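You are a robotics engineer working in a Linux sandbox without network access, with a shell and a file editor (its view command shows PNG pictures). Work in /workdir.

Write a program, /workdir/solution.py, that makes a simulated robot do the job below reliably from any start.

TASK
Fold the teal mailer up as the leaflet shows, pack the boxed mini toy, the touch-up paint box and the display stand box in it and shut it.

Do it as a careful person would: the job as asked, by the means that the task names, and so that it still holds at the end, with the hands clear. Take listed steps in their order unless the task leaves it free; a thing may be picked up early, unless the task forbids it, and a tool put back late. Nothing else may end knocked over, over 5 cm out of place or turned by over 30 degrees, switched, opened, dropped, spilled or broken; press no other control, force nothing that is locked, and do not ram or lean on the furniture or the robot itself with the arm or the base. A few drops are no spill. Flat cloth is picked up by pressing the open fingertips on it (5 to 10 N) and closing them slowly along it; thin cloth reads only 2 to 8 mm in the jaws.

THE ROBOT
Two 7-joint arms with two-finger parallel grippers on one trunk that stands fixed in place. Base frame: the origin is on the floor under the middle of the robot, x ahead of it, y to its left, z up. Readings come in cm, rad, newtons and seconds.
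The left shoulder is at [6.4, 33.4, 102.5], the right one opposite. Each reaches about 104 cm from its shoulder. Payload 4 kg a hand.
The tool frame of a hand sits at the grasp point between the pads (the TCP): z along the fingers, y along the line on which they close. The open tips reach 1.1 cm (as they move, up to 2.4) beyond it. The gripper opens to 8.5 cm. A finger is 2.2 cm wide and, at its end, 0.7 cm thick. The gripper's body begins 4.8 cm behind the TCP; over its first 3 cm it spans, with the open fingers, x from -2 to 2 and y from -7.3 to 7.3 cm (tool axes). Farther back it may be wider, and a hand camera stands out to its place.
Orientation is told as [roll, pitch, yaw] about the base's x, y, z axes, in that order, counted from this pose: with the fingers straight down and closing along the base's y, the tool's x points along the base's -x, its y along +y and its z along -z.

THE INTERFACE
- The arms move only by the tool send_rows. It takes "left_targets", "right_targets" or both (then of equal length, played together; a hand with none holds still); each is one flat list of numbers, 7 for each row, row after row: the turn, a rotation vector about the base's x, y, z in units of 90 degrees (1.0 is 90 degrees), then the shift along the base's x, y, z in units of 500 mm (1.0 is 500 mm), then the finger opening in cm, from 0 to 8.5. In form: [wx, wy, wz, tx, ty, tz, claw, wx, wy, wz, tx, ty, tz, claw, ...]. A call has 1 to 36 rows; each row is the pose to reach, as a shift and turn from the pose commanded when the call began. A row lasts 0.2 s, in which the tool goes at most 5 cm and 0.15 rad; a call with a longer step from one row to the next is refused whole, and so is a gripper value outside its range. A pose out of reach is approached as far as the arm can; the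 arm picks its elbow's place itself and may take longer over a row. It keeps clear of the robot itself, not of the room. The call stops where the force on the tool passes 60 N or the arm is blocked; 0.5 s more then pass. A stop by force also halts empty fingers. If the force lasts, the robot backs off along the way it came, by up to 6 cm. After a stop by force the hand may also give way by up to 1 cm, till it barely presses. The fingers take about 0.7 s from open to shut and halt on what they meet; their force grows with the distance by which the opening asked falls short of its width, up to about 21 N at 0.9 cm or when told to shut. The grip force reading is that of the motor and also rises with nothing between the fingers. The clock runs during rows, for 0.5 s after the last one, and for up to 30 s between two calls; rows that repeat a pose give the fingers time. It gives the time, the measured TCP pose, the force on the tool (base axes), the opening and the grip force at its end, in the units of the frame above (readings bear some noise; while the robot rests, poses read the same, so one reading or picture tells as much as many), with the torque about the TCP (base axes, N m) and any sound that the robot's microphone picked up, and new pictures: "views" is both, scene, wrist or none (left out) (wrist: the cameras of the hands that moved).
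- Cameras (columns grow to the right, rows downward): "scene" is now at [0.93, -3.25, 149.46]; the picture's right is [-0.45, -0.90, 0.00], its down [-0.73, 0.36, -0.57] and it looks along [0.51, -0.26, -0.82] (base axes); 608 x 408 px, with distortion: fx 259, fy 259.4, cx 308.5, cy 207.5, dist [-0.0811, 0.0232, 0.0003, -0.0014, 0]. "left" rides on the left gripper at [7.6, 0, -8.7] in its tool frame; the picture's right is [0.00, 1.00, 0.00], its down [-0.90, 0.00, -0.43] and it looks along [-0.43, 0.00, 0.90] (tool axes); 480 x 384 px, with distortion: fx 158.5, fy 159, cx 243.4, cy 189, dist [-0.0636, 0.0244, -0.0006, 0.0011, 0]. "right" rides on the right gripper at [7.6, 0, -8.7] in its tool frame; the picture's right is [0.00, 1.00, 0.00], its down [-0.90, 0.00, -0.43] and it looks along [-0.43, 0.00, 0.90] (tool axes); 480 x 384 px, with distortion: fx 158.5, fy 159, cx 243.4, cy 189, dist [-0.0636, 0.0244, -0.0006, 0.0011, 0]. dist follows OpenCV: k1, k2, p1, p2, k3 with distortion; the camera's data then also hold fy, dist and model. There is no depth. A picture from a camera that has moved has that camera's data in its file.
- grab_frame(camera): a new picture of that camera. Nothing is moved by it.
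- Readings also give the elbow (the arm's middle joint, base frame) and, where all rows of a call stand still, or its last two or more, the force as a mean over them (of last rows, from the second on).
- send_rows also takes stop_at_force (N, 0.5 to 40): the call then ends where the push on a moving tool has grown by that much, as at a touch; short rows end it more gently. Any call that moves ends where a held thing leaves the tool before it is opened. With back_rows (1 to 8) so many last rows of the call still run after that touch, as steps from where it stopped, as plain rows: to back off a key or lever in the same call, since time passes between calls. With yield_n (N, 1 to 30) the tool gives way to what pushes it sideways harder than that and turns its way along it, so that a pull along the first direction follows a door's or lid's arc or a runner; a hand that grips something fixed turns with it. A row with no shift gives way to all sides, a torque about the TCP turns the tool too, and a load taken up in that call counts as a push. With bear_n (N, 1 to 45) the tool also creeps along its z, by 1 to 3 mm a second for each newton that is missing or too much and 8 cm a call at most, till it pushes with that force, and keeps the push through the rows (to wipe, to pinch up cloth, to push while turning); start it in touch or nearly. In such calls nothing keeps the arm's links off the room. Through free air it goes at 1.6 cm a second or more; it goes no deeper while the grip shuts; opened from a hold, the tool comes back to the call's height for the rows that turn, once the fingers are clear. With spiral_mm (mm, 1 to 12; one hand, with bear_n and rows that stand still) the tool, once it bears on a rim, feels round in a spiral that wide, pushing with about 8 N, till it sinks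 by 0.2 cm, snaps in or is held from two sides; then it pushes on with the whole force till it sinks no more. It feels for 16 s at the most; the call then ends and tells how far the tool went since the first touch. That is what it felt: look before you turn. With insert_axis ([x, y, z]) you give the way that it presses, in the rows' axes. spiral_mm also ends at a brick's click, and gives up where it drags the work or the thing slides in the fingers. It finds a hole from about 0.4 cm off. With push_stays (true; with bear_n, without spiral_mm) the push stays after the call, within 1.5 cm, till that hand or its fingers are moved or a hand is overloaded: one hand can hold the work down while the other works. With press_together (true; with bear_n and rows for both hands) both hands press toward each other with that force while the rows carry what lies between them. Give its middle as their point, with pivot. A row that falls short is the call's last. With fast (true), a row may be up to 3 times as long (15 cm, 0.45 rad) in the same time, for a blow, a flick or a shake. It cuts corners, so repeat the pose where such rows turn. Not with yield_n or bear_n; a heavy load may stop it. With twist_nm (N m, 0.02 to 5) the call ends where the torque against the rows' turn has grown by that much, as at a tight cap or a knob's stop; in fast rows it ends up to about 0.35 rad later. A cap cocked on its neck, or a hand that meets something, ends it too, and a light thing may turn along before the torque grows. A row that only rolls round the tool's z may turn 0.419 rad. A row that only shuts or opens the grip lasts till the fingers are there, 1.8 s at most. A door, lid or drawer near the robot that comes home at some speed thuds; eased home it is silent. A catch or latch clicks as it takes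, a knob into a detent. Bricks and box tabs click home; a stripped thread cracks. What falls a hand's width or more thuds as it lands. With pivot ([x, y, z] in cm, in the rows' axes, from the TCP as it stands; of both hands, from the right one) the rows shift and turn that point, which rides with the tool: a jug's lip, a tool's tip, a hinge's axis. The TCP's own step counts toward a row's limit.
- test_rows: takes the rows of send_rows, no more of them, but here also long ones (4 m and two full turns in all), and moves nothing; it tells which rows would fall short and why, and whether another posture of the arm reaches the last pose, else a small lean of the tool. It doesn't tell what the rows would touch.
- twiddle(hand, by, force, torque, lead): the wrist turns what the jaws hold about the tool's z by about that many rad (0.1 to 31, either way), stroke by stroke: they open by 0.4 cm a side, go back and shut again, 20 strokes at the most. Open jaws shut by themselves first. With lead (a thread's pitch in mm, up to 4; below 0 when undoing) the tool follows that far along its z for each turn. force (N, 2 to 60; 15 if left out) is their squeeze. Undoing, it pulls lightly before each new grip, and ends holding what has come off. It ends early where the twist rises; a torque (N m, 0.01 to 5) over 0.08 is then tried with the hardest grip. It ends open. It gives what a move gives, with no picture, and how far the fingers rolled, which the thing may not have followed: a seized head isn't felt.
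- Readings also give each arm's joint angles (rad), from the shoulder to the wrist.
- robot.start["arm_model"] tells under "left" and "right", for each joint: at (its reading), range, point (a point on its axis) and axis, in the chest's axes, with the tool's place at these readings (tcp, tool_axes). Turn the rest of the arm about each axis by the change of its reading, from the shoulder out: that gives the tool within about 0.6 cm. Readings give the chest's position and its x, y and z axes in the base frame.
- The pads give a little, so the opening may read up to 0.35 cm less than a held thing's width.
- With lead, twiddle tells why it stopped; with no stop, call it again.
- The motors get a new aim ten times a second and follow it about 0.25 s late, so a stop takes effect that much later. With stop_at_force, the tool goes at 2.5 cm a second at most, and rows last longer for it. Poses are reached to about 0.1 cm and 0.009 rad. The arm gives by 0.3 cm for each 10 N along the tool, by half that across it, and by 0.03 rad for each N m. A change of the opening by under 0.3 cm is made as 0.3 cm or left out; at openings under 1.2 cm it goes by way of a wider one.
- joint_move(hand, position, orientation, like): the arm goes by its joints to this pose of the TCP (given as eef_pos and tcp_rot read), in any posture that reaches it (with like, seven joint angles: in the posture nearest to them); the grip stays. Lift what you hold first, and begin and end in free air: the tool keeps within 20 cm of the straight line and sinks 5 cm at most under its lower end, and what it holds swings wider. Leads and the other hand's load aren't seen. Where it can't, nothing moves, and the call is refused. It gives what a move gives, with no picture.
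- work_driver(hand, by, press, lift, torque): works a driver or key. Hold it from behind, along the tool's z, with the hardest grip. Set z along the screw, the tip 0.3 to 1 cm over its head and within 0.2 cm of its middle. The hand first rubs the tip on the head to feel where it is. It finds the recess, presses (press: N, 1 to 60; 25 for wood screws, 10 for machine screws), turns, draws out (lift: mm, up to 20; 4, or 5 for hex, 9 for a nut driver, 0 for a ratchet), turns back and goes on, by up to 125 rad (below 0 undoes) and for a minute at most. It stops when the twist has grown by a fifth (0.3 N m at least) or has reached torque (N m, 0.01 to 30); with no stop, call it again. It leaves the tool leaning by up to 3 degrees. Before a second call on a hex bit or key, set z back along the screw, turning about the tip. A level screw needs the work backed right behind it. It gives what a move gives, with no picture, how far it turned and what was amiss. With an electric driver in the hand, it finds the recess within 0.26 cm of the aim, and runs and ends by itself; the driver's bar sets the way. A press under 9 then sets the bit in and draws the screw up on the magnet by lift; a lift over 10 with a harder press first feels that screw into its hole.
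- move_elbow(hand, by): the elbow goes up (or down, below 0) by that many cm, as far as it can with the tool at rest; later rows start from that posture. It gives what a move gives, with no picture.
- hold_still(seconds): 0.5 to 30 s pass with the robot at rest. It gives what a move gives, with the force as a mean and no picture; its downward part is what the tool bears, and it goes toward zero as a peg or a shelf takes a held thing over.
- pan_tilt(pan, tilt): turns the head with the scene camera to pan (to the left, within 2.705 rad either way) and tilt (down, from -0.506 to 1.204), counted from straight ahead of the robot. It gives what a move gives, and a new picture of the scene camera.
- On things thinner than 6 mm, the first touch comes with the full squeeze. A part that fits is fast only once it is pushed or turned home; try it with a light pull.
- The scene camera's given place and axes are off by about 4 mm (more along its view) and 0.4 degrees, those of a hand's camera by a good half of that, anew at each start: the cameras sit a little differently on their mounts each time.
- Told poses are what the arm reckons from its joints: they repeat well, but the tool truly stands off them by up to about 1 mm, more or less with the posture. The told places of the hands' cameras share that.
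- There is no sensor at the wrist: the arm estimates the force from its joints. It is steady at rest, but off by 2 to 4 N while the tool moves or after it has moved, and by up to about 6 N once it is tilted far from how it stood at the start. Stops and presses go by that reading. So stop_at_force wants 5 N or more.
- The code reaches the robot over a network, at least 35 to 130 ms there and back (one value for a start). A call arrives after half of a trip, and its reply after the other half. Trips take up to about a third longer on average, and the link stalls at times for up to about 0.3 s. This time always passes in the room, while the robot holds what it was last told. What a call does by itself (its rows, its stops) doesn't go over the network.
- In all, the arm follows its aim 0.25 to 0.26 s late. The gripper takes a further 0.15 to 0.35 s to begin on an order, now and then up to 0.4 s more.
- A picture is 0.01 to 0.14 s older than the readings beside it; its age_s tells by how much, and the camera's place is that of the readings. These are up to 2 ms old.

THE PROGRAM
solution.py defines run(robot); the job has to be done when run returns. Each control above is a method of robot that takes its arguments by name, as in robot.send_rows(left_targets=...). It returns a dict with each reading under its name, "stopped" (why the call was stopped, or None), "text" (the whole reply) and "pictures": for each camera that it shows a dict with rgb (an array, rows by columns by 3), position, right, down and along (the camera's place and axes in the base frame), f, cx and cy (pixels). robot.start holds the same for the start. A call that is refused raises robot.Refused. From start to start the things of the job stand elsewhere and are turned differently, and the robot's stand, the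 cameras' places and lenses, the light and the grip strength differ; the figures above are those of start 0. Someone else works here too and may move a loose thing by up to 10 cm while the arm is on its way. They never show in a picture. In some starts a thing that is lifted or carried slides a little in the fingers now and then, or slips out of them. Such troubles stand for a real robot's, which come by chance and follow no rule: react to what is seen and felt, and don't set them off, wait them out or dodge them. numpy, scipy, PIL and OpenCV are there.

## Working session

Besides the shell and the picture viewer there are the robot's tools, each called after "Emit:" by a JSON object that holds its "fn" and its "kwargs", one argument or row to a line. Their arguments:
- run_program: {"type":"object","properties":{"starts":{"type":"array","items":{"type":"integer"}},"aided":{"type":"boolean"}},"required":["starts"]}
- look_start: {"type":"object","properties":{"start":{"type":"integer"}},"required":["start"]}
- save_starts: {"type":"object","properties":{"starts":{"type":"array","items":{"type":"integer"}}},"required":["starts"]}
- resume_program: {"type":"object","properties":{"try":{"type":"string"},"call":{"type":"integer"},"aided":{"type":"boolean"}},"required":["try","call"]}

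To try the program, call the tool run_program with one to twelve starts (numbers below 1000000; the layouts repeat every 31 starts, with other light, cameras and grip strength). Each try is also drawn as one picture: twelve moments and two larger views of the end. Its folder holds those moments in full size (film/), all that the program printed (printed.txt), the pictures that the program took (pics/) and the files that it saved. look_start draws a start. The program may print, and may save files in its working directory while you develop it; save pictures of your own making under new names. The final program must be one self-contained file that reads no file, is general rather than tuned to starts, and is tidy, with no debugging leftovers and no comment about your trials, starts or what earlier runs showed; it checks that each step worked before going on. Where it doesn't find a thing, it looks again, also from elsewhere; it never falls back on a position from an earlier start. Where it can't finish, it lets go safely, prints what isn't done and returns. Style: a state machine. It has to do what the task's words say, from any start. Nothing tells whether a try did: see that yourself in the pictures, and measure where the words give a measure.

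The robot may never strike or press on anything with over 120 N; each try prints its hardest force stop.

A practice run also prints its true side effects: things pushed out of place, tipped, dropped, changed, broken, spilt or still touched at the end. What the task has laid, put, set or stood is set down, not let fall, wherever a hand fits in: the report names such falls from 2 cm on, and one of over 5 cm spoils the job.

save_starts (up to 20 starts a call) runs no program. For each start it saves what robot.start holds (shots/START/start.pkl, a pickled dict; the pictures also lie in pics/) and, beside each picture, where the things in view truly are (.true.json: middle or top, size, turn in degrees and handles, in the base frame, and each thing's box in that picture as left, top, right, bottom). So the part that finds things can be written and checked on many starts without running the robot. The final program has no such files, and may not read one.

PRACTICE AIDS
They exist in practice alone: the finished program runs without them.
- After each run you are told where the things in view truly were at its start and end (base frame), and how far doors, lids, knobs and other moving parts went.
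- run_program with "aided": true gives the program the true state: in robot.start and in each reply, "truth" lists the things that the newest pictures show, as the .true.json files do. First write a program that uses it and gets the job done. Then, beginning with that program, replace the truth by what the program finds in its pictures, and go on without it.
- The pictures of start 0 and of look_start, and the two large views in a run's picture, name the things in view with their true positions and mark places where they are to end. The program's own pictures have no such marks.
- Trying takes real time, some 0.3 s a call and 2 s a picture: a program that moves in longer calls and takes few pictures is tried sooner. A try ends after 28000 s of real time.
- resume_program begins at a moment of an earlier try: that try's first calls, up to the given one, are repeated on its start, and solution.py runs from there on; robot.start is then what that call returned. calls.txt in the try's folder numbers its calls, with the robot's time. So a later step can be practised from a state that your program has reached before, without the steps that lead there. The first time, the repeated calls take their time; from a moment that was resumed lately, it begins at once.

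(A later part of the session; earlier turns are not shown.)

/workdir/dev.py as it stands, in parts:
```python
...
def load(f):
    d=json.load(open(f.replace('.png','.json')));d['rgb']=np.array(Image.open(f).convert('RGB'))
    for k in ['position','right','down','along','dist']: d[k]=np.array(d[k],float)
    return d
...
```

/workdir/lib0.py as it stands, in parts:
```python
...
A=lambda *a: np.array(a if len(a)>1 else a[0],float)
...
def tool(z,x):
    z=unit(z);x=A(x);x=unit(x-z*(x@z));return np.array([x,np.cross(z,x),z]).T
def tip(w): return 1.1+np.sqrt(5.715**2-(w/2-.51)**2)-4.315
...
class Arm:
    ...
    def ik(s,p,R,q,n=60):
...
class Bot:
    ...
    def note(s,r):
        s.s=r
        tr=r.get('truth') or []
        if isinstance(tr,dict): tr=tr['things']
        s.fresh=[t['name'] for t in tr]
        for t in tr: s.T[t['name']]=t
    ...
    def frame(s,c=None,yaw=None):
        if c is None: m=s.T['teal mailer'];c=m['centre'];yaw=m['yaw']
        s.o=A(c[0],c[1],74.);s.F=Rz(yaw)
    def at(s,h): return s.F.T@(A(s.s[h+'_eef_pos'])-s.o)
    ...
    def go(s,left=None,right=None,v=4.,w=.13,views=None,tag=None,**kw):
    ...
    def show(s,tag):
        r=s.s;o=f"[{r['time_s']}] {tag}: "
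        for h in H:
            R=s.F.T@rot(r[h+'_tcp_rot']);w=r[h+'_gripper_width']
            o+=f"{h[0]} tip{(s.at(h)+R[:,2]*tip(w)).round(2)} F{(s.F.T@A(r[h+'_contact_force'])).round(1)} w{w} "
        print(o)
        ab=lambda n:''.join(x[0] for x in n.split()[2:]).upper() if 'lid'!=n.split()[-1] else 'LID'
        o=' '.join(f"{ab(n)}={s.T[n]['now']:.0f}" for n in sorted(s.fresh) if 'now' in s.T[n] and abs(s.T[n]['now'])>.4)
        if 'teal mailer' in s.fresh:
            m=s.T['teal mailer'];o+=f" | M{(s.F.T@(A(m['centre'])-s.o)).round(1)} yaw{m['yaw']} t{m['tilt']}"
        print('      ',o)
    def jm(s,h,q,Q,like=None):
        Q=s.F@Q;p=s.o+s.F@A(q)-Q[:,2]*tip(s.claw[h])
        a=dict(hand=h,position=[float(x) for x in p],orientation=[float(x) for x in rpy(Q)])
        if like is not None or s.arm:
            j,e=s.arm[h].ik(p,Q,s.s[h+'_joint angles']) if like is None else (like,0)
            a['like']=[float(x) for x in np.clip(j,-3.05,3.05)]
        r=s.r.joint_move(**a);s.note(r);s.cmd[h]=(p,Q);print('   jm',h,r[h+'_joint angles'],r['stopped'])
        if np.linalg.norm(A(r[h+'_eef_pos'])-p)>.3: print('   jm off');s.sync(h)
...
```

Emit:
{"fn": "run_program", "kwargs": {
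  "starts": [3],
  "aided": true
}}

```text
start 3: the program ran to its end; ended at 30 s after 13 calls; force stops 0; side effects: mailer is still touched; picture: runs/010_start3/film.png
truly, at the start (base frame, cm): teal mailer middle [55.7, -9.2, 74.1], turned -52.0 degrees; boxed mini toy middle [49.4, 18.5, 75.3], turned 152.0 degrees; teal mailer inside top [56.0, -9.0, 74.3], turned -52.0 degrees; touch-up paint box middle [89.2, -6.7, 74.9], turned -165.0 degrees; display stand box middle [80.3, -19.5, 74.8], turned 36.0 degrees; teal mailer left lid wing middle [64.0, 10.5, 74.1], turned to 0.0 degrees (shut 90.0, open 0.0); teal mailer left back ear middle [55.8, 5.7, 74.1], turned to 0.0 degrees (shut 90.0, open 0.0); teal mailer left inner wall middle [43.8, 6.2, 74.1], turned to 0.0 degrees (shut 90.0, open 0.0); teal mailer left wall top middle [45.9, 3.5, 74.1], turned to 0.0 degrees (shut 90.0, open 0.0); teal mailer right front ear middle [55.5, -24.1, 74.1], turned to -0.0 degrees (shut 90.0, open 0.0); teal mailer left outer wall middle [48.1, 0.7, 74.1], turned to 0.0 degrees (shut 90.0, open 0.0); teal mailer front wall middle [48.3, -14.8, 74.1], turned to 0.0 degrees (shut 90.0, open 0.0); mailer leaflet middle [86.0, 21.5, 88.2], turned -45.0 degrees; teal mailer lid middle [70.3, 2.0, 74.1], turned to -0.0 degrees (shut 90.0, open 0.0); teal mailer back wall middle [63.1, -3.5, 74.1], turned to -0.0 degrees (shut 90.0, open 0.0); teal mailer right outer wall middle [63.3, -19.1, 74.1], turned to 0.0 degrees (shut 90.0, open 0.0)
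truly, at the end (base frame, cm): teal mailer middle [55.7, -9.2, 74.1], turned -53.0 degrees; boxed mini toy middle [49.4, 18.5, 75.3], turned 152.0 degrees; teal mailer inside top [56.0, -9.0, 74.3], turned -53.0 degrees; touch-up paint box middle [89.2, -6.7, 74.9], turned -165.0 degrees; display stand box middle [80.3, -19.5, 74.8], turned 36.0 degrees; teal mailer back wall middle [63.1, -3.6, 74.2], turned to 0.0 degrees (shut 90.0, open 0.0); teal mailer left outer wall middle [48.1, 0.7, 74.2], turned to 0.0 degrees (shut 90.0, open 0.0); teal mailer left back ear middle [55.8, 5.6, 74.2], turned to 0.0 degrees (shut 90.0, open 0.0); teal mailer front wall middle [48.4, -14.9, 74.2], turned to 0.0 degrees (shut 90.0, open 0.0); teal mailer right inner wall middle [67.5, -24.7, 74.2], turned to 0.3 degrees (shut 90.0, open 0.0); teal mailer left wall top middle [46.0, 3.4, 74.2], turned to -0.0 degrees (shut 90.0, open 0.0); teal mailer right wall top middle [65.4, -21.9, 74.2], turned to 0.1 degrees (shut 90.0, open 0.0); teal mailer left front ear middle [41.3, -5.5, 74.2], turned to 0.0 degrees (shut 90.0, open 0.0); teal mailer right outer wall middle [63.3, -19.2, 74.1], turned to -0.0 degrees (shut 90.0, open 0.0); teal mailer right back ear middle [70.1, -13.0, 74.2], turned to 0.0 degrees (shut 90.0, open 0.0); teal mailer lid middle [70.4, 2.0, 74.2], turned to -0.0 degrees (shut 90.0, open 0.0)
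truly, parts that move: teal mailer left lid wing turns from 90 (shut) to 0 (open) degrees: 0 at the start, 0 to 0 on the way, 0 at the end; teal mailer left back ear turns from 90 (shut) to 0 (open) degrees: 0 at the start, 0 to 0 on the way, 0 at the end; teal mailer left inner wall turns from 90 (shut) to 0 (open) degrees: 0 at the start, 0 to 0 on the way, -0 at the end; teal mailer left wall top turns from 90 (shut) to 0 (open) degrees: 0 at the start, 0 to 0 on the way, -0 at the end; teal mailer right front ear turns from 90 (shut) to 0 (open) degrees: -0 at the start, -0 to -0 on the way, 0 at the end; teal mailer left outer wall turns from 90 (shut) to 0 (open) degrees: 0 at the start, 0 to 0 on the way, 0 at the end; teal mailer front wall turns from 90 (shut) to 0 (open) degrees: 0 at the start, 0 to 0 on the way, 0 at the end; teal mailer lid turns from 90 (shut) to 0 (open) degrees: -0 at the start, -0 to -0 on the way, -0 at the end
   jm right [-0.099, 0.953, -0.59, 0.756, 0.469, 1.527, 0.367] None
[15.2] inner touch: l tip[-1.9   2.01  0.52] F[-8.8 -1.6 18.5] w0.0 r tip[19.52 -0.04  0.36] F[1.5 0.3 0.4] w6.04 
        | M[0.  0.  0.1] yaw-52.0 t0
[16.2] inner push: l tip[-1.9   2.01  0.52] F[-8.8 -1.6 18.5] w0.0 r tip[19.48 -0.01  0.38] F[4.4 1.1 0.1] w6.08 
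        | M[0.  0.  0.1] yaw-52.0 t0
[18.6] inner lift: l tip[-1.89  2.01  0.52] F[-8.9 -1.6 18.5] w0.0 r tip[19.15 -0.03  2.62] F[ 5.2  1.7 -1.2] w6.08 
       RIW=6 ROW=5 RWT=6 | M[0.  0.  0.1] yaw-52.0 t0
[19.9] rel: l tip[-1.89  2.01  0.53] F[-6.5 -1.  17.9] w0.0 r tip[21.91 -0.04  8.29] F[1.2 0.6 0.5] w6.04 
        | M[0.  0.  0.1] yaw-52.0 t0
[25.3] narrow touch: l tip[-1.88  2.    0.53] F[-6.6 -1.  18. ] w0.0 r tip[23.63 -0.03  0.06] F[ 0.9 -0.7 -1.3] w0.0 
        | M[0.  0.  0.1] yaw-52.0 t0
[26.2] narrow push: l tip[-1.88  2.    0.53] F[-6.6 -1.1 18. ] w0.0 r tip[23.63 -0.03  0.03] F[ 3.7  0.8 -1.2] w0.0 
        | M[0.  0.  0.1] yaw-52.0 t0
[28.6] narrow lift: l tip[-1.88  2.    0.53] F[-6.8 -1.1 18.1] w0.0 r tip[23.34 -0.07  2.31] F[ 6.2  1.7 -1.3] w0.0 
       RIW=6 ROW=4 RWT=7 | M[0.  0.  0.1] yaw-53.0 t0
[29.8] rel: l tip[-1.88  2.    0.53] F[-6.3 -0.9 17.6] w0.0 r tip[26.03 -0.05  8.07] F[ 0.1  1.3 -0.1] w0.0 
        | M[0.  0.  0.1] yaw-53.0 t0
```

```bash
cd /workdir; cat > exp.py <<'EOF'
def run(robot):
    b=Bot(robot);b.frame((55.7,-9.2),-52.3)
    L=tool((.45,0,-1),(-1,0,0));Rr=tool((0,0,-1),(0,1,0));b.jm('right',(23,0,20),Rr)
    b.go(right=[((20,-10,20),tool((0,0,-1),(1,0,0)),0)])
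    b.go(left=[((-6,2,12),L,0),((-6,2,1.5),L,0)])
    b.go(left=[((-6,2,-.5),L,0)],v=.5)
    Q=tool((-.0,0,-1),(0,-1,0))
    def P(r,a):
        a=np.radians(a);return (A(6,-6.15-r*np.cos(a)-1.1,r*np.sin(a)),Q,0)
    b.go(right=[(A(6,-15,8),Q,0),P(7,0)])
    b.go(right=[P(6.05,0)]*2,v=.3,tag='push')
    b.go(right=[P(6.1,a) for a in range(5,56,10)],v=.5,tag='55',views='wrist')
    def rel():
        b.go(right=[(A(6,-14,3),Q,0)],v=2,tag='rel',views='wrist')
    b.go(right=[P(5.8,70),P(5.2,88)],v=.5,tag='90',views='wrist');rel()
    b.note(robot.hold_still(seconds=10));b.show('later')
    for a in (105,120,140):
        b.go(right=[P(4,60),P(5,88),P(5.2,a)],v=1,tag=f'{a}',views='wrist');b.go(right=[P(5,88)]);rel()
    b.note(robot.hold_still(seconds=30));b.show('later')
EOF
cat lib0.py exp.py > solution.py
```

```text
(no output)
```

Emit:
{"fn": "run_program", "kwargs": {
  "starts": [3],
  "aided": true
}}

```text
start 3: the program ran to its end; ended at 84 s after 20 calls; force stops 0; side effects: mailer is still touched; picture: runs/011_start3/film.png
truly, at the start (base frame, cm): teal mailer middle [55.7, -9.2, 74.1], turned -52.0 degrees; boxed mini toy middle [49.4, 18.5, 75.3], turned 152.0 degrees; teal mailer inside top [56.0, -9.0, 74.3], turned -52.0 degrees; touch-up paint box middle [89.2, -6.7, 74.9], turned -165.0 degrees; display stand box middle [80.3, -19.5, 74.8], turned 36.0 degrees; teal mailer left lid wing middle [64.0, 10.5, 74.1], turned to 0.0 degrees (shut 90.0, open 0.0); teal mailer left back ear middle [55.8, 5.7, 74.1], turned to 0.0 degrees (shut 90.0, open 0.0); teal mailer left inner wall middle [43.8, 6.2, 74.1], turned to 0.0 degrees (shut 90.0, open 0.0); teal mailer left wall top middle [45.9, 3.5, 74.1], turned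 to 0.0 degrees (shut 90.0, open 0.0); teal mailer right front ear middle [55.5, -24.1, 74.1], turned to -0.0 degrees (shut 90.0, open 0.0); teal mailer left outer wall middle [48.1, 0.7, 74.1], turned to 0.0 degrees (shut 90.0, open 0.0); teal mailer front wall middle [48.3, -14.8, 74.1], turned to 0.0 degrees (shut 90.0, open 0.0); mailer leaflet middle [86.0, 21.5, 88.2], turned -45.0 degrees; teal mailer lid middle [70.3, 2.0, 74.1], turned to -0.0 degrees (shut 90.0, open 0.0); teal mailer back wall middle [63.1, -3.5, 74.1], turned to -0.0 degrees (shut 90.0, open 0.0); teal mailer right outer wall middle [63.3, -19.1, 74.1], turned to 0.0 degrees (shut 90.0, open 0.0)
truly, at the end (base frame, cm): teal mailer middle [55.8, -9.3, 74.1], turned -52.0 degrees; boxed mini toy middle [49.4, 18.5, 75.3], turned 152.0 degrees; teal mailer inside top [56.1, -9.0, 74.3], turned -52.0 degrees; touch-up paint box middle [89.2, -6.7, 74.9], turned -165.0 degrees; display stand box middle [80.3, -19.5, 74.8], turned 36.0 degrees; teal mailer left outer wall middle [48.2, 0.6, 74.2], turned to 0.0 degrees (shut 90.0, open 0.0); teal mailer left back ear middle [55.9, 5.6, 74.1], turned to 0.0 degrees (shut 90.0, open 0.0); teal mailer front wall middle [48.5, -14.9, 74.2], turned to 1.3 degrees (shut 90.0, open 0.0); teal mailer right front ear middle [55.8, -24.1, 74.2], turned to -0.0 degrees (shut 90.0, open 0.0); teal mailer left wall top middle [46.0, 3.4, 74.2], turned to -0.0 degrees (shut 90.0, open 0.0); teal mailer back wall middle [63.2, -3.5, 74.1], turned to 0.0 degrees (shut 90.0, open 0.0); teal mailer left front ear middle [41.4, -5.6, 74.2], turned to -0.0 degrees (shut 90.0, open 0.0); teal mailer left inner wall middle [43.9, 6.1, 74.2], turned to -0.0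 degrees (shut 90.0, open 0.0); teal mailer right outer wall middle [63.5, -19.1, 74.2], turned to 0.0 degrees (shut 90.0, open 0.0); teal mailer left lid wing middle [64.0, 10.4, 74.1], turned to 0.0 degrees (shut 90.0, open 0.0); teal mailer lid middle [70.4, 2.1, 74.2], turned to -0.0 degrees (shut 90.0, open 0.0)
truly, parts that move: teal mailer left lid wing turns from 90 (shut) to 0 (open) degrees: 0 at the start, 0 to 0 on the way, 0 at the end; teal mailer left back ear turns from 90 (shut) to 0 (open) degrees: 0 at the start, 0 to 0 on the way, 0 at the end; teal mailer left inner wall turns from 90 (shut) to 0 (open) degrees: 0 at the start, 0 to 0 on the way, -0 at the end; teal mailer left wall top turns from 90 (shut) to 0 (open) degrees: 0 at the start, 0 to 0 on the way, -0 at the end; teal mailer right front ear turns from 90 (shut) to 0 (open) degrees: -0 at the start, -0 to -0 on the way, -0 at the end; teal mailer left outer wall turns from 90 (shut) to 0 (open) degrees: 0 at the start, 0 to 0 on the way, 0 at the end; teal mailer front wall turns from 90 (shut) to 0 (open) degrees: 0 at the start, 0 to 1.3 on the way, 1.3 at the end; teal mailer lid turns from 90 (shut) to 0 (open) degrees: -0 at the start, -0 to -0 on the way, -0 at the end
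   jm right [-0.099, 0.953, -0.59, 0.756, 0.469, 1.527, 0.367] None
[19.6] push: l tip[-5.9   1.91  0.62] F[-7.5 -2.4 20.6] w0.0 r tip[  6.   -13.5   -0.02] F[ 1.  -3.4  1.2] w0.0 
        | M[0.  0.  0.1] yaw-52.0 t0
[23.7] 55: l tip[-5.88  1.91  0.62] F[-7.2 -2.3 20.5] w0.0 r tip[  6.02 -10.79   5.05] F[ 1.  -0.3 -1.2] w0.0 
       FW=1 | M[0.1 0.1 0.1] yaw-52.0 t0
[25.9] 90: l tip[-5.87  1.91  0.62] F[-6.9 -2.2 20.2] w0.0 r tip[ 5.96 -7.37  5.25] F[ 0.7  0.2 -1.8] w0.0 
       FW=1 | M[0.1 0.1 0.1] yaw-52.0 t0
[27.2] rel: l tip[-5.86  1.91  0.62] F[-7.1 -2.1 20.5] w0.0 r tip[  5.96 -14.06   3.07] F[0.1 2.2 0.3] w0.0 
       FW=1 | M[0.1 0.1 0.1] yaw-52.0 t0
[37.8] later: l tip[-5.85  1.92  0.62] F[-6.9 -2.2 20.3] w0.0 r tip[  5.96 -14.04   3.05] F[-0.   2.4  0. ] w0.0 
       FW=1 | M[0.1 0.1 0.1] yaw-52.0 t0
[40.4] 105: l tip[-5.85  1.92  0.62] F[-6.8 -2.3 20.3] w0.0 r tip[ 5.95 -5.99  5.03] F[ 0.   0.  -0.9] w0.0 
       FW=1 | M[0.1 0.1 0.1] yaw-52.0 t0
[42.5] rel: l tip[-5.85  1.93  0.62] F[-6.6 -2.8 20.7] w0.0 r tip[  5.94 -14.01   3.02] F[0.1 1.4 0. ] w0.0 
       FW=1 | M[0.1 0.1 0.1] yaw-52.0 t0
[45.3] 120: l tip[-5.84  1.93  0.62] F[-6.6 -2.8 20.6] w0.0 r tip[ 5.94 -4.68  4.47] F[ 0.3 -0.5 -0.2] w0.0 
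       FW=1 | M[0.1 0.1 0.1] yaw-52.0 t0
[47.5] rel: l tip[-5.85  1.93  0.62] F[-6.4 -2.6 20.2] w0.0 r tip[  5.92 -14.03   3.01] F[0.3 2.4 0.3] w0.0 
       FW=1 | M[0.1 0.1 0.1] yaw-52.0 t0
[50.6] 140: l tip[-5.85  1.93  0.62] F[-6.1 -2.7 19.8] w0.0 r tip[ 5.96 -3.2   3.28] F[ 0.9 -0.5  0.3] w0.0 
       FW=1 | M[0.1 0.1 0.1] yaw-52.0 t0
[53.0] rel: l tip[-5.84  1.94  0.62] F[-6.7 -2.6 20.7] w0.0 r tip[  5.96 -13.99   3.  ] F[-0.   1.9  0. ] w0.0 
       FW=1 | M[0.1 0.1 0.1] yaw-52.0 t0
[83.6] later: l tip[-5.8   1.95  0.62] F[-5.8 -2.6 20. ] w0.0 r tip[  5.97 -13.99   3.02] F[-0.   2.4  0.2] w0.0 
       FW=1 | M[0.1 0.  0.1] yaw-52.0 t0
```

```bash
cd /workdir; python3 - <<'EOF'
s=open('lib0.py').read()
s=s.replace("""o+=f"{h[0]} tip{(s.at(h)+R[:,2]*tip(w)).round(2)} F{(s.F.T@A(r[h+'_contact_force'])).round(1)} w{w} "
        print(o)""","""o+=f"{h[0]}(%.2f %.2f %.2f)F(%.0f %.0f %.0f)w{w:.1f} "%(*(s.at(h)+R[:,2]*tip(w)),*(s.F.T@A(r[h+'_contact_force'])))
        o0=o""")
s=s.replace("print('      ',o)","print(o0,o)")
open('lib0.py','w').write(s)
s=open('exp.py').read()
s=s.replace("""    b.go(right=[P(6.1,a) for a in range(5,56,10)],v=.5,tag='55',views='wrist')
""","""    for a in range(10,61,10): b.go(right=[P(6.05-a*.012,a)],v=.5,tag=f'{a}',views='wrist')
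""").replace("P(5.8,70)","P(5.2,70)")
open('exp.py','w').write(s)
EOF
cat lib0.py exp.py > solution.py
```

```text
(no output)
```

Emit:
{"fn": "run_program", "kwargs": {
  "starts": [3],
  "aided": true
}}

```text
start 3: the program ran to its end; ended at 87 s after 25 calls; force stops 0; side effects: mailer is still touched; picture: runs/012_start3/film.png
truly, at the start (base frame, cm): teal mailer middle [55.7, -9.2, 74.1], turned -52.0 degrees; boxed mini toy middle [49.4, 18.5, 75.3], turned 152.0 degrees; teal mailer inside top [56.0, -9.0, 74.3], turned -52.0 degrees; touch-up paint box middle [89.2, -6.7, 74.9], turned -165.0 degrees; display stand box middle [80.3, -19.5, 74.8], turned 36.0 degrees; teal mailer left lid wing middle [64.0, 10.5, 74.1], turned to 0.0 degrees (shut 90.0, open 0.0); teal mailer left back ear middle [55.8, 5.7, 74.1], turned to 0.0 degrees (shut 90.0, open 0.0); teal mailer left inner wall middle [43.8, 6.2, 74.1], turned to 0.0 degrees (shut 90.0, open 0.0); teal mailer left wall top middle [45.9, 3.5, 74.1], turned to 0.0 degrees (shut 90.0, open 0.0); teal mailer right front ear middle [55.5, -24.1, 74.1], turned to -0.0 degrees (shut 90.0, open 0.0); teal mailer left outer wall middle [48.1, 0.7, 74.1], turned to 0.0 degrees (shut 90.0, open 0.0); teal mailer front wall middle [48.3, -14.8, 74.1], turned to 0.0 degrees (shut 90.0, open 0.0); mailer leaflet middle [86.0, 21.5, 88.2], turned -45.0 degrees; teal mailer lid middle [70.3, 2.0, 74.1], turned to -0.0 degrees (shut 90.0, open 0.0); teal mailer back wall middle [63.1, -3.5, 74.1], turned to -0.0 degrees (shut 90.0, open 0.0); teal mailer right outer wall middle [63.3, -19.1, 74.1], turned to 0.0 degrees (shut 90.0, open 0.0)
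truly, at the end (base frame, cm): teal mailer middle [55.9, -9.2, 74.1], turned -52.0 degrees; boxed mini toy middle [49.4, 18.5, 75.3], turned 152.0 degrees; teal mailer inside top [56.2, -9.0, 74.3], turned -52.0 degrees; touch-up paint box middle [89.2, -6.7, 74.9], turned -165.0 degrees; display stand box middle [80.3, -19.5, 74.8], turned 36.0 degrees; teal mailer left outer wall middle [48.2, 0.6, 74.1], turned to 0.0 degrees (shut 90.0, open 0.0); teal mailer left back ear middle [55.9, 5.7, 74.2], turned to 0.0 degrees (shut 90.0, open 0.0); teal mailer front wall middle [48.6, -15.0, 74.2], turned to 1.3 degrees (shut 90.0, open 0.0); teal mailer right front ear middle [55.9, -24.1, 74.2], turned to -0.0 degrees (shut 90.0, open 0.0); teal mailer left wall top middle [46.0, 3.3, 74.2], turned to -0.0 degrees (shut 90.0, open 0.0); teal mailer back wall middle [63.2, -3.5, 74.1], turned to 0.0 degrees (shut 90.0, open 0.0); teal mailer left front ear middle [41.4, -5.7, 74.2], turned to -0.0 degrees (shut 90.0, open 0.0); teal mailer left inner wall middle [43.9, 6.0, 74.2], turned to -0.0 degrees (shut 90.0, open 0.0); teal mailer right outer wall middle [63.6, -19.1, 74.2], turned to -0.0 degrees (shut 90.0, open 0.0); teal mailer left lid wing middle [64.0, 10.5, 74.1], turned to 0.0 degrees (shut 90.0, open 0.0); teal mailer lid middle [70.4, 2.1, 74.1], turned to -0.0 degrees (shut 90.0, open 0.0)
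truly, parts that move: teal mailer left lid wing turns from 90 (shut) to 0 (open) degrees: 0 at the start, 0 to 0 on the way, 0 at the end; teal mailer left back ear turns from 90 (shut) to 0 (open) degrees: 0 at the start, 0 to 0 on the way, 0 at the end; teal mailer left inner wall turns from 90 (shut) to 0 (open) degrees: 0 at the start, 0 to 0 on the way, -0 at the end; teal mailer left wall top turns from 90 (shut) to 0 (open) degrees: 0 at the start, 0 to 0 on the way, -0 at the end; teal mailer right front ear turns from 90 (shut) to 0 (open) degrees: -0 at the start, -0 to -0 on the way, -0 at the end; teal mailer left outer wall turns from 90 (shut) to 0 (open) degrees: 0 at the start, 0 to 0 on the way, 0 at the end; teal mailer front wall turns from 90 (shut) to 0 (open) degrees: 0 at the start, 0 to 1.3 on the way, 1.3 at the end; teal mailer lid turns from 90 (shut) to 0 (open) degrees: -0 at the start, -0 to -0 on the way, -0 at the end
   jm right [-0.099, 0.953, -0.59, 0.756, 0.469, 1.527, 0.367] None
[19.6] push: l(-5.90 1.91 0.62)F(-8 -2 21)w0.0 r(6.00 -13.50 -0.02)F(1 -3 1)w0.0   | M[0.  0.  0.1] yaw-52.0 t0
[20.9] 10: l(-5.87 1.93 0.62)F(-7 -2 20)w0.0 r(6.02 -13.09 1.06)F(-1 0 -1)w0.0  FW=1 | M[0.1 0.1 0.1] yaw-52.0 t0
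[22.1] 20: l(-5.87 1.93 0.62)F(-7 -2 20)w0.0 r(5.92 -12.76 2.03)F(-0 -0 -2)w0.0  FW=1 | M[0.1 0.1 0.1] yaw-52.0 t0
[23.3] 30: l(-5.86 1.92 0.62)F(-7 -2 20)w0.0 r(6.02 -12.15 2.87)F(1 1 -0)w0.0  FW=1 | M[0.1 0.1 0.1] yaw-52.0 t0
[24.2] 40: l(-5.86 1.92 0.62)F(-7 -2 20)w0.0 r(5.98 -11.54 3.55)F(-1 1 -1)w0.0  FW=1 | M[0.1 0.1 0.1] yaw-52.0 t0
[25.2] 50: l(-5.86 1.92 0.62)F(-7 -2 20)w0.0 r(5.92 -10.82 4.20)F(0 -0 -0)w0.0  FW=1 | M[0.1 0.1 0.1] yaw-52.0 t0
[26.2] 60: l(-5.85 1.93 0.62)F(-7 -2 20)w0.0 r(5.97 -9.93 4.57)F(1 -0 -1)w0.0  FW=1 | M[0.1 0.1 0.1] yaw-52.0 t0
[28.0] 90: l(-5.85 1.93 0.62)F(-7 -2 20)w0.0 r(6.02 -7.46 5.21)F(1 -1 -0)w0.0  FW=1 | M[0.1 0.1 0.1] yaw-52.0 t0
[29.3] rel: l(-5.85 1.93 0.62)F(-7 -2 20)w0.0 r(5.95 -14.05 3.00)F(-1 1 -0)w0.0  FW=1 | M[0.1 0.1 0.1] yaw-52.0 t0
[39.9] later: l(-5.84 1.93 0.62)F(-7 -2 20)w0.0 r(5.94 -14.03 3.03)F(-0 1 0)w0.0  FW=1 | M[0.1 0.1 0.1] yaw-52.0 t0
[42.5] 105: l(-5.84 1.93 0.62)F(-6 -2 19)w0.0 r(5.96 -5.94 5.00)F(-0 -0 -0)w0.0  FW=1 | M[0.1 0.1 0.1] yaw-52.0 t0
[44.8] rel: l(-5.83 1.93 0.62)F(-7 -3 20)w0.0 r(6.02 -14.05 2.99)F(0 2 0)w0.0  FW=1 | M[0.1 0.1 0.1] yaw-52.0 t0
[47.6] 120: l(-5.83 1.93 0.62)F(-6 -3 20)w0.0 r(6.04 -4.67 4.49)F(-1 -1 1)w0.0  FW=1 | M[0.1 0.1 0.1] yaw-52.0 t0
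[50.5] rel: l(-5.82 1.93 0.62)F(-6 -3 20)w0.0 r(6.00 -14.00 2.92)F(-0 1 0)w0.0  FW=1 | M[0.1 0.1 0.1] yaw-52.0 t0
[54.4] 140: l(-5.81 1.94 0.62)F(-6 -3 20)w0.0 r(5.97 -3.27 3.39)F(-0 -1 -0)w0.0  FW=1 | M[0.1 0.1 0.1] yaw-52.0 t0
[56.7] rel: l(-5.81 1.94 0.62)F(-6 -3 20)w0.0 r(5.99 -14.01 3.00)F(-0 2 -0)w0.0  FW=1 | M[0.1 0.1 0.1] yaw-52.0 t0
[87.3] later: l(-5.79 1.94 0.62)F(-6 -3 20)w0.0 r(6.00 -14.05 2.96)F(0 2 -0)w0.0  FW=1 | M[0.1 0.2 0.1] yaw-52.0 t0
```

```bash
cd /workdir; python3 - <<'EOF'
s=open('exp.py').read()
s=s.replace("(-6,2,","(1.5,4.5,").replace("A(6,","A(2.6,").replace("for a in range(10,61,10): b.go(right=[P(6.05-a*.012,a)]","for a in [2,4,7,10,20,40,60]: b.go(right=[P(5.8-a*.005,a)]").replace("P(6.05,0)","P(5.8,0)").replace("(105,120,140)","(105,120,135)")
open('exp.py','w').write(s)
EOF
cat lib0.py exp.py > solution.py
```

```text
(no output)
```

Emit:
{"fn": "run_program", "kwargs": {
  "starts": [3],
  "aided": true
}}

```text
start 3: the program ran to its end; ended at 86 s after 26 calls; force stops 0; side effects: mailer is still touched; picture: runs/013_start3/film.png
truly, at the start (base frame, cm): teal mailer middle [55.7, -9.2, 74.1], turned -52.0 degrees; boxed mini toy middle [49.4, 18.5, 75.3], turned 152.0 degrees; teal mailer inside top [56.0, -9.0, 74.3], turned -52.0 degrees; touch-up paint box middle [89.2, -6.7, 74.9], turned -165.0 degrees; display stand box middle [80.3, -19.5, 74.8], turned 36.0 degrees; teal mailer left lid wing middle [64.0, 10.5, 74.1], turned to 0.0 degrees (shut 90.0, open 0.0); teal mailer left back ear middle [55.8, 5.7, 74.1], turned to 0.0 degrees (shut 90.0, open 0.0); teal mailer left inner wall middle [43.8, 6.2, 74.1], turned to 0.0 degrees (shut 90.0, open 0.0); teal mailer left wall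 top middle [45.9, 3.5, 74.1], turned to 0.0 degrees (shut 90.0, open 0.0); teal mailer right front ear middle [55.5, -24.1, 74.1], turned to -0.0 degrees (shut 90.0, open 0.0); teal mailer left outer wall middle [48.1, 0.7, 74.1], turned to 0.0 degrees (shut 90.0, open 0.0); teal mailer front wall middle [48.3, -14.8, 74.1], turned to 0.0 degrees (shut 90.0, open 0.0); mailer leaflet middle [86.0, 21.5, 88.2], turned -45.0 degrees; teal mailer lid middle [70.3, 2.0, 74.1], turned to -0.0 degrees (shut 90.0, open 0.0); teal mailer back wall middle [63.1, -3.5, 74.1], turned to -0.0 degrees (shut 90.0, open 0.0); teal mailer right outer wall middle [63.3, -19.1, 74.1], turned to 0.0 degrees (shut 90.0, open 0.0)
truly, at the end (base frame, cm): teal mailer middle [55.9, -9.3, 74.1], turned -52.0 degrees; boxed mini toy middle [49.4, 18.5, 75.3], turned 152.0 degrees; teal mailer inside top [56.2, -9.1, 74.3], turned -52.0 degrees; touch-up paint box middle [89.2, -6.7, 74.9], turned -165.0 degrees; display stand box middle [80.3, -19.5, 74.8], turned 36.0 degrees; teal mailer back wall middle [63.3, -3.6, 74.1], turned to 0.0 degrees (shut 90.0, open 0.0); teal mailer front wall middle [48.5, -15.0, 74.2], turned to 0.9 degrees (shut 90.0, open 0.0); teal mailer right front ear middle [55.8, -24.2, 74.2], turned to -0.0 degrees (shut 90.0, open 0.0); teal mailer right back ear middle [70.3, -13.0, 74.2], turned to 0.0 degrees (shut 90.0, open 0.0); teal mailer right outer wall middle [63.5, -19.2, 74.2], turned to 0.0 degrees (shut 90.0, open 0.0); teal mailer left back ear middle [56.0, 5.6, 74.2], turned to 0.0 degrees (shut 90.0, open 0.0); teal mailer left outer wall middle [48.3, 0.6, 74.2], turned to 0.0 degrees (shut 90.0, open 0.0); teal mailer lid middle [70.5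, 1.9, 74.1], turned to -0.0 degrees (shut 90.0, open 0.0); teal mailer left front ear middle [41.4, -5.6, 74.2], turned to 0.0 degrees (shut 90.0, open 0.0); teal mailer right wall top middle [65.6, -22.0, 74.2], turned to -0.0 degrees (shut 90.0, open 0.0); teal mailer left wall top middle [46.1, 3.4, 74.2], turned to -0.0 degrees (shut 90.0, open 0.0)
truly, parts that move: teal mailer left lid wing turns from 90 (shut) to 0 (open) degrees: 0 at the start, 0 to 0 on the way, 0 at the end; teal mailer left back ear turns from 90 (shut) to 0 (open) degrees: 0 at the start, 0 to 0 on the way, 0 at the end; teal mailer left inner wall turns from 90 (shut) to 0 (open) degrees: 0 at the start, 0 to 0 on the way, 0 at the end; teal mailer left wall top turns from 90 (shut) to 0 (open) degrees: 0 at the start, 0 to 0 on the way, -0 at the end; teal mailer right front ear turns from 90 (shut) to 0 (open) degrees: -0 at the start, -0 to -0 on the way, -0 at the end; teal mailer left outer wall turns from 90 (shut) to 0 (open) degrees: 0 at the start, 0 to 0 on the way, 0 at the end; teal mailer front wall turns from 90 (shut) to 0 (open) degrees: 0 at the start, 0 to 3.7 on the way, 0.9 at the end; teal mailer lid turns from 90 (shut) to 0 (open) degrees: -0 at the start, -0 to -0 on the way, -0 at the end
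   jm right [-0.099, 0.953, -0.59, 0.756, 0.469, 1.527, 0.367] None
[19.9] push: l(1.62 4.59 0.60)F(-8 -1 16)w0.0 r(2.62 -13.48 -0.03)F(1 -6 2)w0.0   | M[0.1 0.  0.1] yaw-52.0 t0
[20.6] 2: l(1.63 4.59 0.60)F(-8 -1 16)w0.0 r(2.65 -13.45 0.06)F(1 -6 0)w0.0  FW=1 | M[0.1 0.  0.1] yaw-52.0 t0
[21.4] 4: l(1.64 4.60 0.60)F(-8 -0 16)w0.0 r(2.65 -13.47 0.25)F(-0 -4 -1)w0.0  FW=2 | M[0.1 0.  0.2] yaw-52.0 t0
[22.2] 7: l(1.64 4.62 0.60)F(-7 -0 16)w0.0 r(2.57 -13.43 0.48)F(0 -5 -2)w0.0  FW=4 | M[0.1 0.  0.2] yaw-52.0 t0
[23.0] 10: l(1.65 4.63 0.60)F(-7 -1 16)w0.0 r(2.63 -12.94 1.02)F(2 0 -1)w0.0  FW=1 | M[0.1 0.  0.1] yaw-52.0 t0
[23.9] 20: l(1.66 4.62 0.60)F(-7 -0 16)w0.0 r(2.60 -12.59 1.97)F(0 2 -1)w0.0  FW=1 | M[0.1 0.  0.1] yaw-52.0 t0
[25.3] 40: l(1.66 4.62 0.60)F(-7 -0 16)w0.0 r(2.52 -11.58 3.58)F(1 1 -0)w0.0  FW=1 | M[0.1 0.  0.1] yaw-52.0 t0
[26.7] 60: l(1.66 4.62 0.60)F(-7 -1 16)w0.0 r(2.53 -10.04 4.77)F(-0 -0 -1)w0.0  FW=1 | M[0.1 0.  0.1] yaw-52.0 t0
[28.5] 90: l(1.66 4.62 0.60)F(-7 -1 16)w0.0 r(2.60 -7.46 5.21)F(-0 0 -1)w0.0  FW=1 | M[0.2 0.1 0.1] yaw-52.0 t0
[29.9] rel: l(1.66 4.62 0.60)F(-7 -0 16)w0.0 r(2.57 -13.99 3.06)F(-0 1 0)w0.0  FW=1 | M[0.2 0.1 0.1] yaw-52.0 t0
[40.4] later: l(1.69 4.62 0.61)F(-6 -1 16)w0.0 r(2.57 -13.97 3.04)F(-0 1 -0)w0.0  FW=1 | M[0.2 0.1 0.1] yaw-52.0 t0
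[43.0] 105: l(1.69 4.62 0.61)F(-6 -1 16)w0.0 r(2.57 -5.94 5.00)F(-0 -0 -1)w0.0  FW=1 | M[0.2 0.1 0.1] yaw-52.0 t0
[45.1] rel: l(1.69 4.62 0.61)F(-6 -1 16)w0.0 r(2.57 -14.06 3.04)F(-0 2 -1)w0.0  FW=1 | M[0.2 0.1 0.1] yaw-52.0 t0
[47.9] 120: l(1.69 4.62 0.61)F(-6 -1 15)w0.0 r(2.55 -4.63 4.42)F(1 1 0)w0.0  FW=1 | M[0.2 0.1 0.1] yaw-52.0 t0
[50.1] rel: l(1.70 4.62 0.61)F(-7 -1 16)w0.0 r(2.58 -14.04 3.03)F(-0 1 1)w0.0  FW=1 | M[0.2 0.1 0.1] yaw-52.0 t0
[53.5] 135: l(1.70 4.62 0.61)F(-6 -1 16)w0.0 r(2.58 -3.60 3.66)F(-0 -0 0)w0.0  FW=1 | M[0.2 0.1 0.1] yaw-52.0 t0
[55.8] rel: l(1.70 4.62 0.61)F(-6 -0 16)w0.0 r(2.57 -13.99 3.03)F(1 3 -1)w0.0  FW=1 | M[0.2 0.1 0.1] yaw-52.0 t0
[86.4] later: l(1.73 4.61 0.61)F(-6 -1 16)w0.0 r(2.54 -14.00 2.97)F(1 2 -0)w0.0  FW=1 | M[0.2 0.1 0.1] yaw-52.0 t0
```

```bash
cd /workdir
cat > exp.py <<'EOF'
def run(robot):
    b=Bot(robot);b.frame((55.7,-9.2),-52.3)
    L=tool((.45,0,-1),(-1,0,0));Rr=tool((0,0,-1),(0,1,0));b.jm('right',(23,0,20),Rr)
    b.go(right=[((20,-10,20),tool((0,0,-1),(1,0,0)),0)])
    b.go(left=[((0,2,12),L,0),((0,2,1.5),L,0)])
    b.go(left=[((0,2,.3),L,0)],v=.5,tag='press')
    b.go(left=[((0,-2,.3),L,0)],v=.5,tag='drag',views='wrist')
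    b.go(left=[((0,-2,-.6),L,0)],v=.5,tag='hold')
    b.frame(b.T['teal mailer']['centre'],b.T['teal mailer']['yaw']-.3)
    Q=tool((0,.8,-1),(0,-1,0))
    def P(r,a):
        a=np.radians(a);return (A(3,-6.15-r*np.cos(a),r*np.sin(a))+Q[:,0]*1.1,Q,0)
    b.go(right=[(A(3,-17,8),Q,0),P(9,-5),P(5.4,-5)],tag='under')
    for a in [0,5,10,20,40,60]: b.go(right=[P(5.3,a)]*3,v=.5,tag=f'{a}',views='wrist')
    def rel(): b.go(right=[P(5.3,60),P(5.3,30),P(5.3,0)],v=2,tag='rel',views='wrist')
    rel()
    for a in (90,110):
        b.go(right=[P(5.3,30),P(5.3,60),P(5.3,80)]+[P(5.3,a)]*3,v=1,tag=f'{a}',views='wrist');rel()
    b.note(robot.hold_still(seconds=30));b.show('later')
EOF
cat lib0.py exp.py > solution.py
```

```text
(no output)
```

Emit:
{"fn": "run_program", "kwargs": {
  "starts": [3],
  "aided": true
}}

```text
start 3: the program ran to its end; ended at 74 s after 19 calls; force stops 0; side effects: mailer is still touched; mailer front is still touched; picture: runs/014_start3/film.png
truly, at the start (base frame, cm): teal mailer middle [55.7, -9.2, 74.1], turned -52.0 degrees; boxed mini toy middle [49.4, 18.5, 75.3], turned 152.0 degrees; teal mailer inside top [56.0, -9.0, 74.3], turned -52.0 degrees; touch-up paint box middle [89.2, -6.7, 74.9], turned -165.0 degrees; display stand box middle [80.3, -19.5, 74.8], turned 36.0 degrees; teal mailer left lid wing middle [64.0, 10.5, 74.1], turned to 0.0 degrees (shut 90.0, open 0.0); teal mailer left back ear middle [55.8, 5.7, 74.1], turned to 0.0 degrees (shut 90.0, open 0.0); teal mailer left inner wall middle [43.8, 6.2, 74.1], turned to 0.0 degrees (shut 90.0, open 0.0); teal mailer left wall top middle [45.9, 3.5, 74.1], turned to 0.0 degrees (shut 90.0, open 0.0); teal mailer right front ear middle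 [55.5, -24.1, 74.1], turned to -0.0 degrees (shut 90.0, open 0.0); teal mailer left outer wall middle [48.1, 0.7, 74.1], turned to 0.0 degrees (shut 90.0, open 0.0); teal mailer front wall middle [48.3, -14.8, 74.1], turned to 0.0 degrees (shut 90.0, open 0.0); mailer leaflet middle [86.0, 21.5, 88.2], turned -45.0 degrees; teal mailer lid middle [70.3, 2.0, 74.1], turned to -0.0 degrees (shut 90.0, open 0.0); teal mailer back wall middle [63.1, -3.5, 74.1], turned to -0.0 degrees (shut 90.0, open 0.0); teal mailer right outer wall middle [63.3, -19.1, 74.1], turned to 0.0 degrees (shut 90.0, open 0.0)
truly, at the end (base frame, cm): teal mailer middle [53.4, -11.2, 74.3], turned -52.0 degrees; boxed mini toy middle [49.4, 18.5, 75.3], turned 152.0 degrees; teal mailer inside top [53.8, -11.0, 74.5], turned -52.0 degrees; touch-up paint box middle [89.2, -6.7, 74.9], turned -165.0 degrees; display stand box middle [80.3, -19.5, 74.8], turned 36.0 degrees; teal mailer front wall middle [46.1, -16.9, 74.2], turned to -4.7 degrees (shut 90.0, open 0.0); teal mailer back wall middle [60.8, -5.5, 74.2], turned to 0.7 degrees (shut 90.0, open 0.0); teal mailer right front ear middle [53.4, -26.1, 74.1], turned to 0.0 degrees (shut 90.0, open 0.0); teal mailer left outer wall middle [45.8, -1.4, 74.4], turned to -0.0 degrees (shut 90.0, open 0.0); teal mailer left back ear middle [53.5, 3.7, 74.3], turned to 0.0 degrees (shut 90.0, open 0.0); teal mailer right outer wall middle [61.1, -21.1, 74.2], turned to 0.6 degrees (shut 90.0, open 0.0); teal mailer left front ear middle [39.0, -7.6, 74.3], turned to 0.7 degrees (shut 90.0, open 0.0); teal mailer left wall top middle [43.6, 1.4, 74.4], turned to -0.0 degrees (shut 90.0, open 0.0); teal mailer right back ear middle [67.9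, -14.9, 74.2], turned to 0.5 degrees (shut 90.0, open 0.0); teal mailer right wall top middle [63.3, -23.8, 74.2], turned to -0.0 degrees (shut 90.0, open 0.0); teal mailer lid middle [68.0, 0.1, 74.2], turned to -0.0 degrees (shut 90.0, open 0.0)
truly, parts that move: teal mailer left lid wing turns from 90 (shut) to 0 (open) degrees: 0 at the start, 0 to 0 on the way, 0 at the end; teal mailer left back ear turns from 90 (shut) to 0 (open) degrees: 0 at the start, 0 to 0 on the way, 0 at the end; teal mailer left inner wall turns from 90 (shut) to 0 (open) degrees: 0 at the start, 0 to 0 on the way, 0 at the end; teal mailer left wall top turns from 90 (shut) to 0 (open) degrees: 0 at the start, 0 to 0 on the way, -0 at the end; teal mailer right front ear turns from 90 (shut) to 0 (open) degrees: -0 at the start, -0 to -0 on the way, 0 at the end; teal mailer left outer wall turns from 90 (shut) to 0 (open) degrees: 0 at the start, 0 to 0 on the way, -0 at the end; teal mailer front wall turns from 90 (shut) to 0 (open) degrees: 0 at the start, -5 to 0 on the way, -4.7 at the end; teal mailer lid turns from 90 (shut) to 0 (open) degrees: -0 at the start, -0 to -0 on the way, -0 at the end
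   jm right [-0.099, 0.953, -0.59, 0.756, 0.469, 1.527, 0.367] None
[13.7] press: l(0.02 1.99 0.64)F(-3 -2 7)w0.0 r(19.96 -9.97 19.99)F(-0 2 -0)w0.0   | M[0.  0.  0.1] yaw-52.0 t0
[15.9] drag: l(0.08 -1.82 0.64)F(-3 2 7)w0.0 r(19.96 -9.97 19.98)F(-0 2 -0)w0.0   | M[ 0.2 -3.   0.1] yaw-52.0 t0
[16.9] hold: l(0.09 -1.82 0.61)F(-7 2 19)w0.0 r(19.93 -9.99 20.01)F(-0 2 -0)w0.0   | M[ 0.2 -3.   0.1] yaw-52.0 t0
   !! ['right hand out of reach, approached as far as the arm can: row 13 (row 13: joint 4 at its end (1 is at the shoulder); short by 1.6 cm and 0.122 rad)']
[20.4] under: l(-0.09 1.22 0.61)F(-7 2 19)w0.0 r(4.03 -16.26 8.81)F(1 -0 0)w0.0   | M[0.  0.  0.1] yaw-52.0 t0
   !! ['right hand out of reach, approached as far as the arm can: row 5 (row 5: joint 4 at its end (1 is at the shoulder); short by 0.5 cm and 0.017 rad)']
[22.0] 0: l(-0.09 1.22 0.61)F(-7 2 19)w0.0 r(4.01 -15.47 7.06)F(1 -0 0)w0.0   | M[0.  0.  0.1] yaw-52.0 t0
   !! ['right hand out of reach, approached as far as the arm can: row 6 (row 6: joint 4 at its end (1 is at the shoulder); short by 0.5 cm and 0.017 rad)']
[23.7] 5: l(-0.08 1.21 0.61)F(-7 2 19)w0.0 r(3.80 -14.35 4.96)F(-0 -2 -0)w0.0   | M[0.  0.  0.1] yaw-52.0 t0
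[26.9] 10: l(-0.08 1.21 0.61)F(-7 2 19)w0.0 r(3.26 -12.15 0.37)F(1 -4 3)w0.0   | M[0.  0.  0.1] yaw-52.0 t0
[28.5] 20: l(-0.08 1.21 0.61)F(-7 2 19)w0.0 r(3.15 -11.84 1.08)F(1 -1 -2)w0.0   | M[0.  0.  0.1] yaw-52.0 t0
[30.2] 40: l(-0.07 1.22 0.61)F(-7 2 19)w0.0 r(3.04 -11.07 2.70)F(1 -1 -1)w0.0   | M[0.  0.  0.1] yaw-52.0 t0
[32.0] 60: l(-0.07 1.22 0.61)F(-7 2 19)w0.0 r(3.06 -9.60 3.88)F(1 1 -1)w0.0   | M[0.  0.  0.1] yaw-52.0 t0
[33.6] rel: l(-0.07 1.19 0.76)F(-9 1 21)w0.0 r(3.11 -12.19 0.08)F(-1 -3 18)w0.0  BW=1 FW=-4 LFE=0 ROW=0 | M[0.  0.  0.3] yaw-52.0 t1
[36.4] 90: l(-0.05 1.20 0.60)F(-8 1 20)w0.0 r(3.00 -6.98 4.53)F(0 -1 0)w0.0  LFE=1 ROW=0 | M[0.  0.  0.1] yaw-52.0 t0
[38.1] rel: l(-0.05 1.20 0.77)F(-9 1 21)w0.0 r(3.13 -12.23 0.07)F(-0 -3 17)w0.0  BW=1 FW=-5 LFE=1 RBE=0 ROW=1 | M[0.  0.  0.3] yaw-52.0 t1
[41.3] 110: l(-0.04 1.21 0.61)F(-8 1 19)w0.0 r(3.06 -5.19 4.24)F(1 -2 -0)w0.0  LFE=1 RBE=0 ROW=1 | M[0.  0.  0.1] yaw-52.0 t0
[43.3] rel: l(-0.03 1.19 0.77)F(-8 -0 21)w0.0 r(3.15 -12.21 0.06)F(-0 -4 17)w0.0  BW=1 FW=-5 LFE=1 RBE=0 ROW=1 | M[0.  0.  0.3] yaw-52.0 t1
[73.9] later: l(0.01 1.19 0.77)F(-8 0 21)w0.0 r(3.17 -12.21 0.01)F(-1 -5 17)w0.0  BW=1 FW=-5 LFE=1 RBE=0 ROW=1 | M[0.  0.  0.3] yaw-52.0 t1
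```

```bash
cd /workdir; cat > mock.py <<'EOF'
import sys,pickle,json,numpy as np
src=open('solution.py').read();G={};exec(src,G)
A,Rot,rot,rpy,Arm=G['A'],G['Rot'],G['rot'],G['rpy'],G['Arm']
class Mock:
    class Refused(Exception): pass
    def __init__(s,n):
        st=pickle.load(open(f'shots/{n}/start.pkl','rb'));T={}
        for c in ['scene','left','right']:
            for t in json.load(open(f'shots/{n}/pics/000_{c}.true.json'))['things']: T[t['name']]=t
        st['truth']=list(T.values());s.start=st;s.s=dict(st);s.arm={h:Arm(st,h) for h in('left','right')};s.n=0
        s.cmd={h:(A(st[h+'_eef_pos']),rot(st[h+'_tcp_rot'])) for h in s.arm}
    def set(s,h,p,R,q0):
        q,e=s.arm[h].ik(p,R,q0);s.cmd[h]=(p,R)
        w=[]
        if e>5e-3: w.append(f'err {e:.3f}')
        if np.abs(q-q0).max()>3: w.append('wrap')
        if np.abs(q[[0,2,4,6]]).max()>3.0: w.append('lim')
        s.s[h+'_joint angles']=list(q.round(3));s.s[h+'_eef_pos']=list(p);s.s[h+'_tcp_rot']=list(rpy(R));return w,q
    def send_rows(s,**k):
        s.n+=1
        for h in s.arm:
            r=k.get(h+'_targets')
            if r is None: continue
            p,R=s.cmd[h];told=False
            for i,x in enumerate(A(r).reshape(-1,7)):
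                w,q=s.set(h,p+x[3:6]*50,Rot.from_rotvec(x[:3]*np.pi/2).as_matrix()@R,A(s.s[h+'_joint angles']));s.s[h+'_gripper_width']=x[6]
                if w and not told: print('MOCK call',s.n,h,'row',i,w,q.round(2));told=True
        return dict(s.s)
    def joint_move(s,hand,position,orientation,like=None):
        s.n+=1;w,q=s.set(hand,A(position),rot(orientation),A(like if like else s.s[hand+'_joint angles']))
        if w: print('MOCK jm',hand,w,q.round(2))
        return dict(s.s)
    def __getattr__(s,n): return lambda **k: dict(s.s)
G['Bot'].show=lambda s,t:None
G['run'](Mock(int(sys.argv[1])))
EOF
python3 mock.py 3; sed -i 's/Q=tool((0,.8,-1),(0,-1,0))/Q=tool((0,.45,-1),(0,-1,0))/; s/P(9,-5),P(5.4,-5)/P(9,-5),P(5.4,-6)/' exp.py; cat lib0.py exp.py > solution.py; echo; python3 mock.py 3
```

```text
   jm right [np.float64(-0.094), np.float64(0.948), np.float64(-0.566), np.float64(0.758), np.float64(0.451), np.float64(1.522), np.float64(0.374)] None
MOCK call 7 right row 12 ['err 0.068'] [-0.89  1.01 -1.31  2.53 -0.84 -0.71 -1.5 ]

   jm right [np.float64(-0.094), np.float64(0.948), np.float64(-0.566), np.float64(0.758), np.float64(0.451), np.float64(1.522), np.float64(0.374)] None
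```

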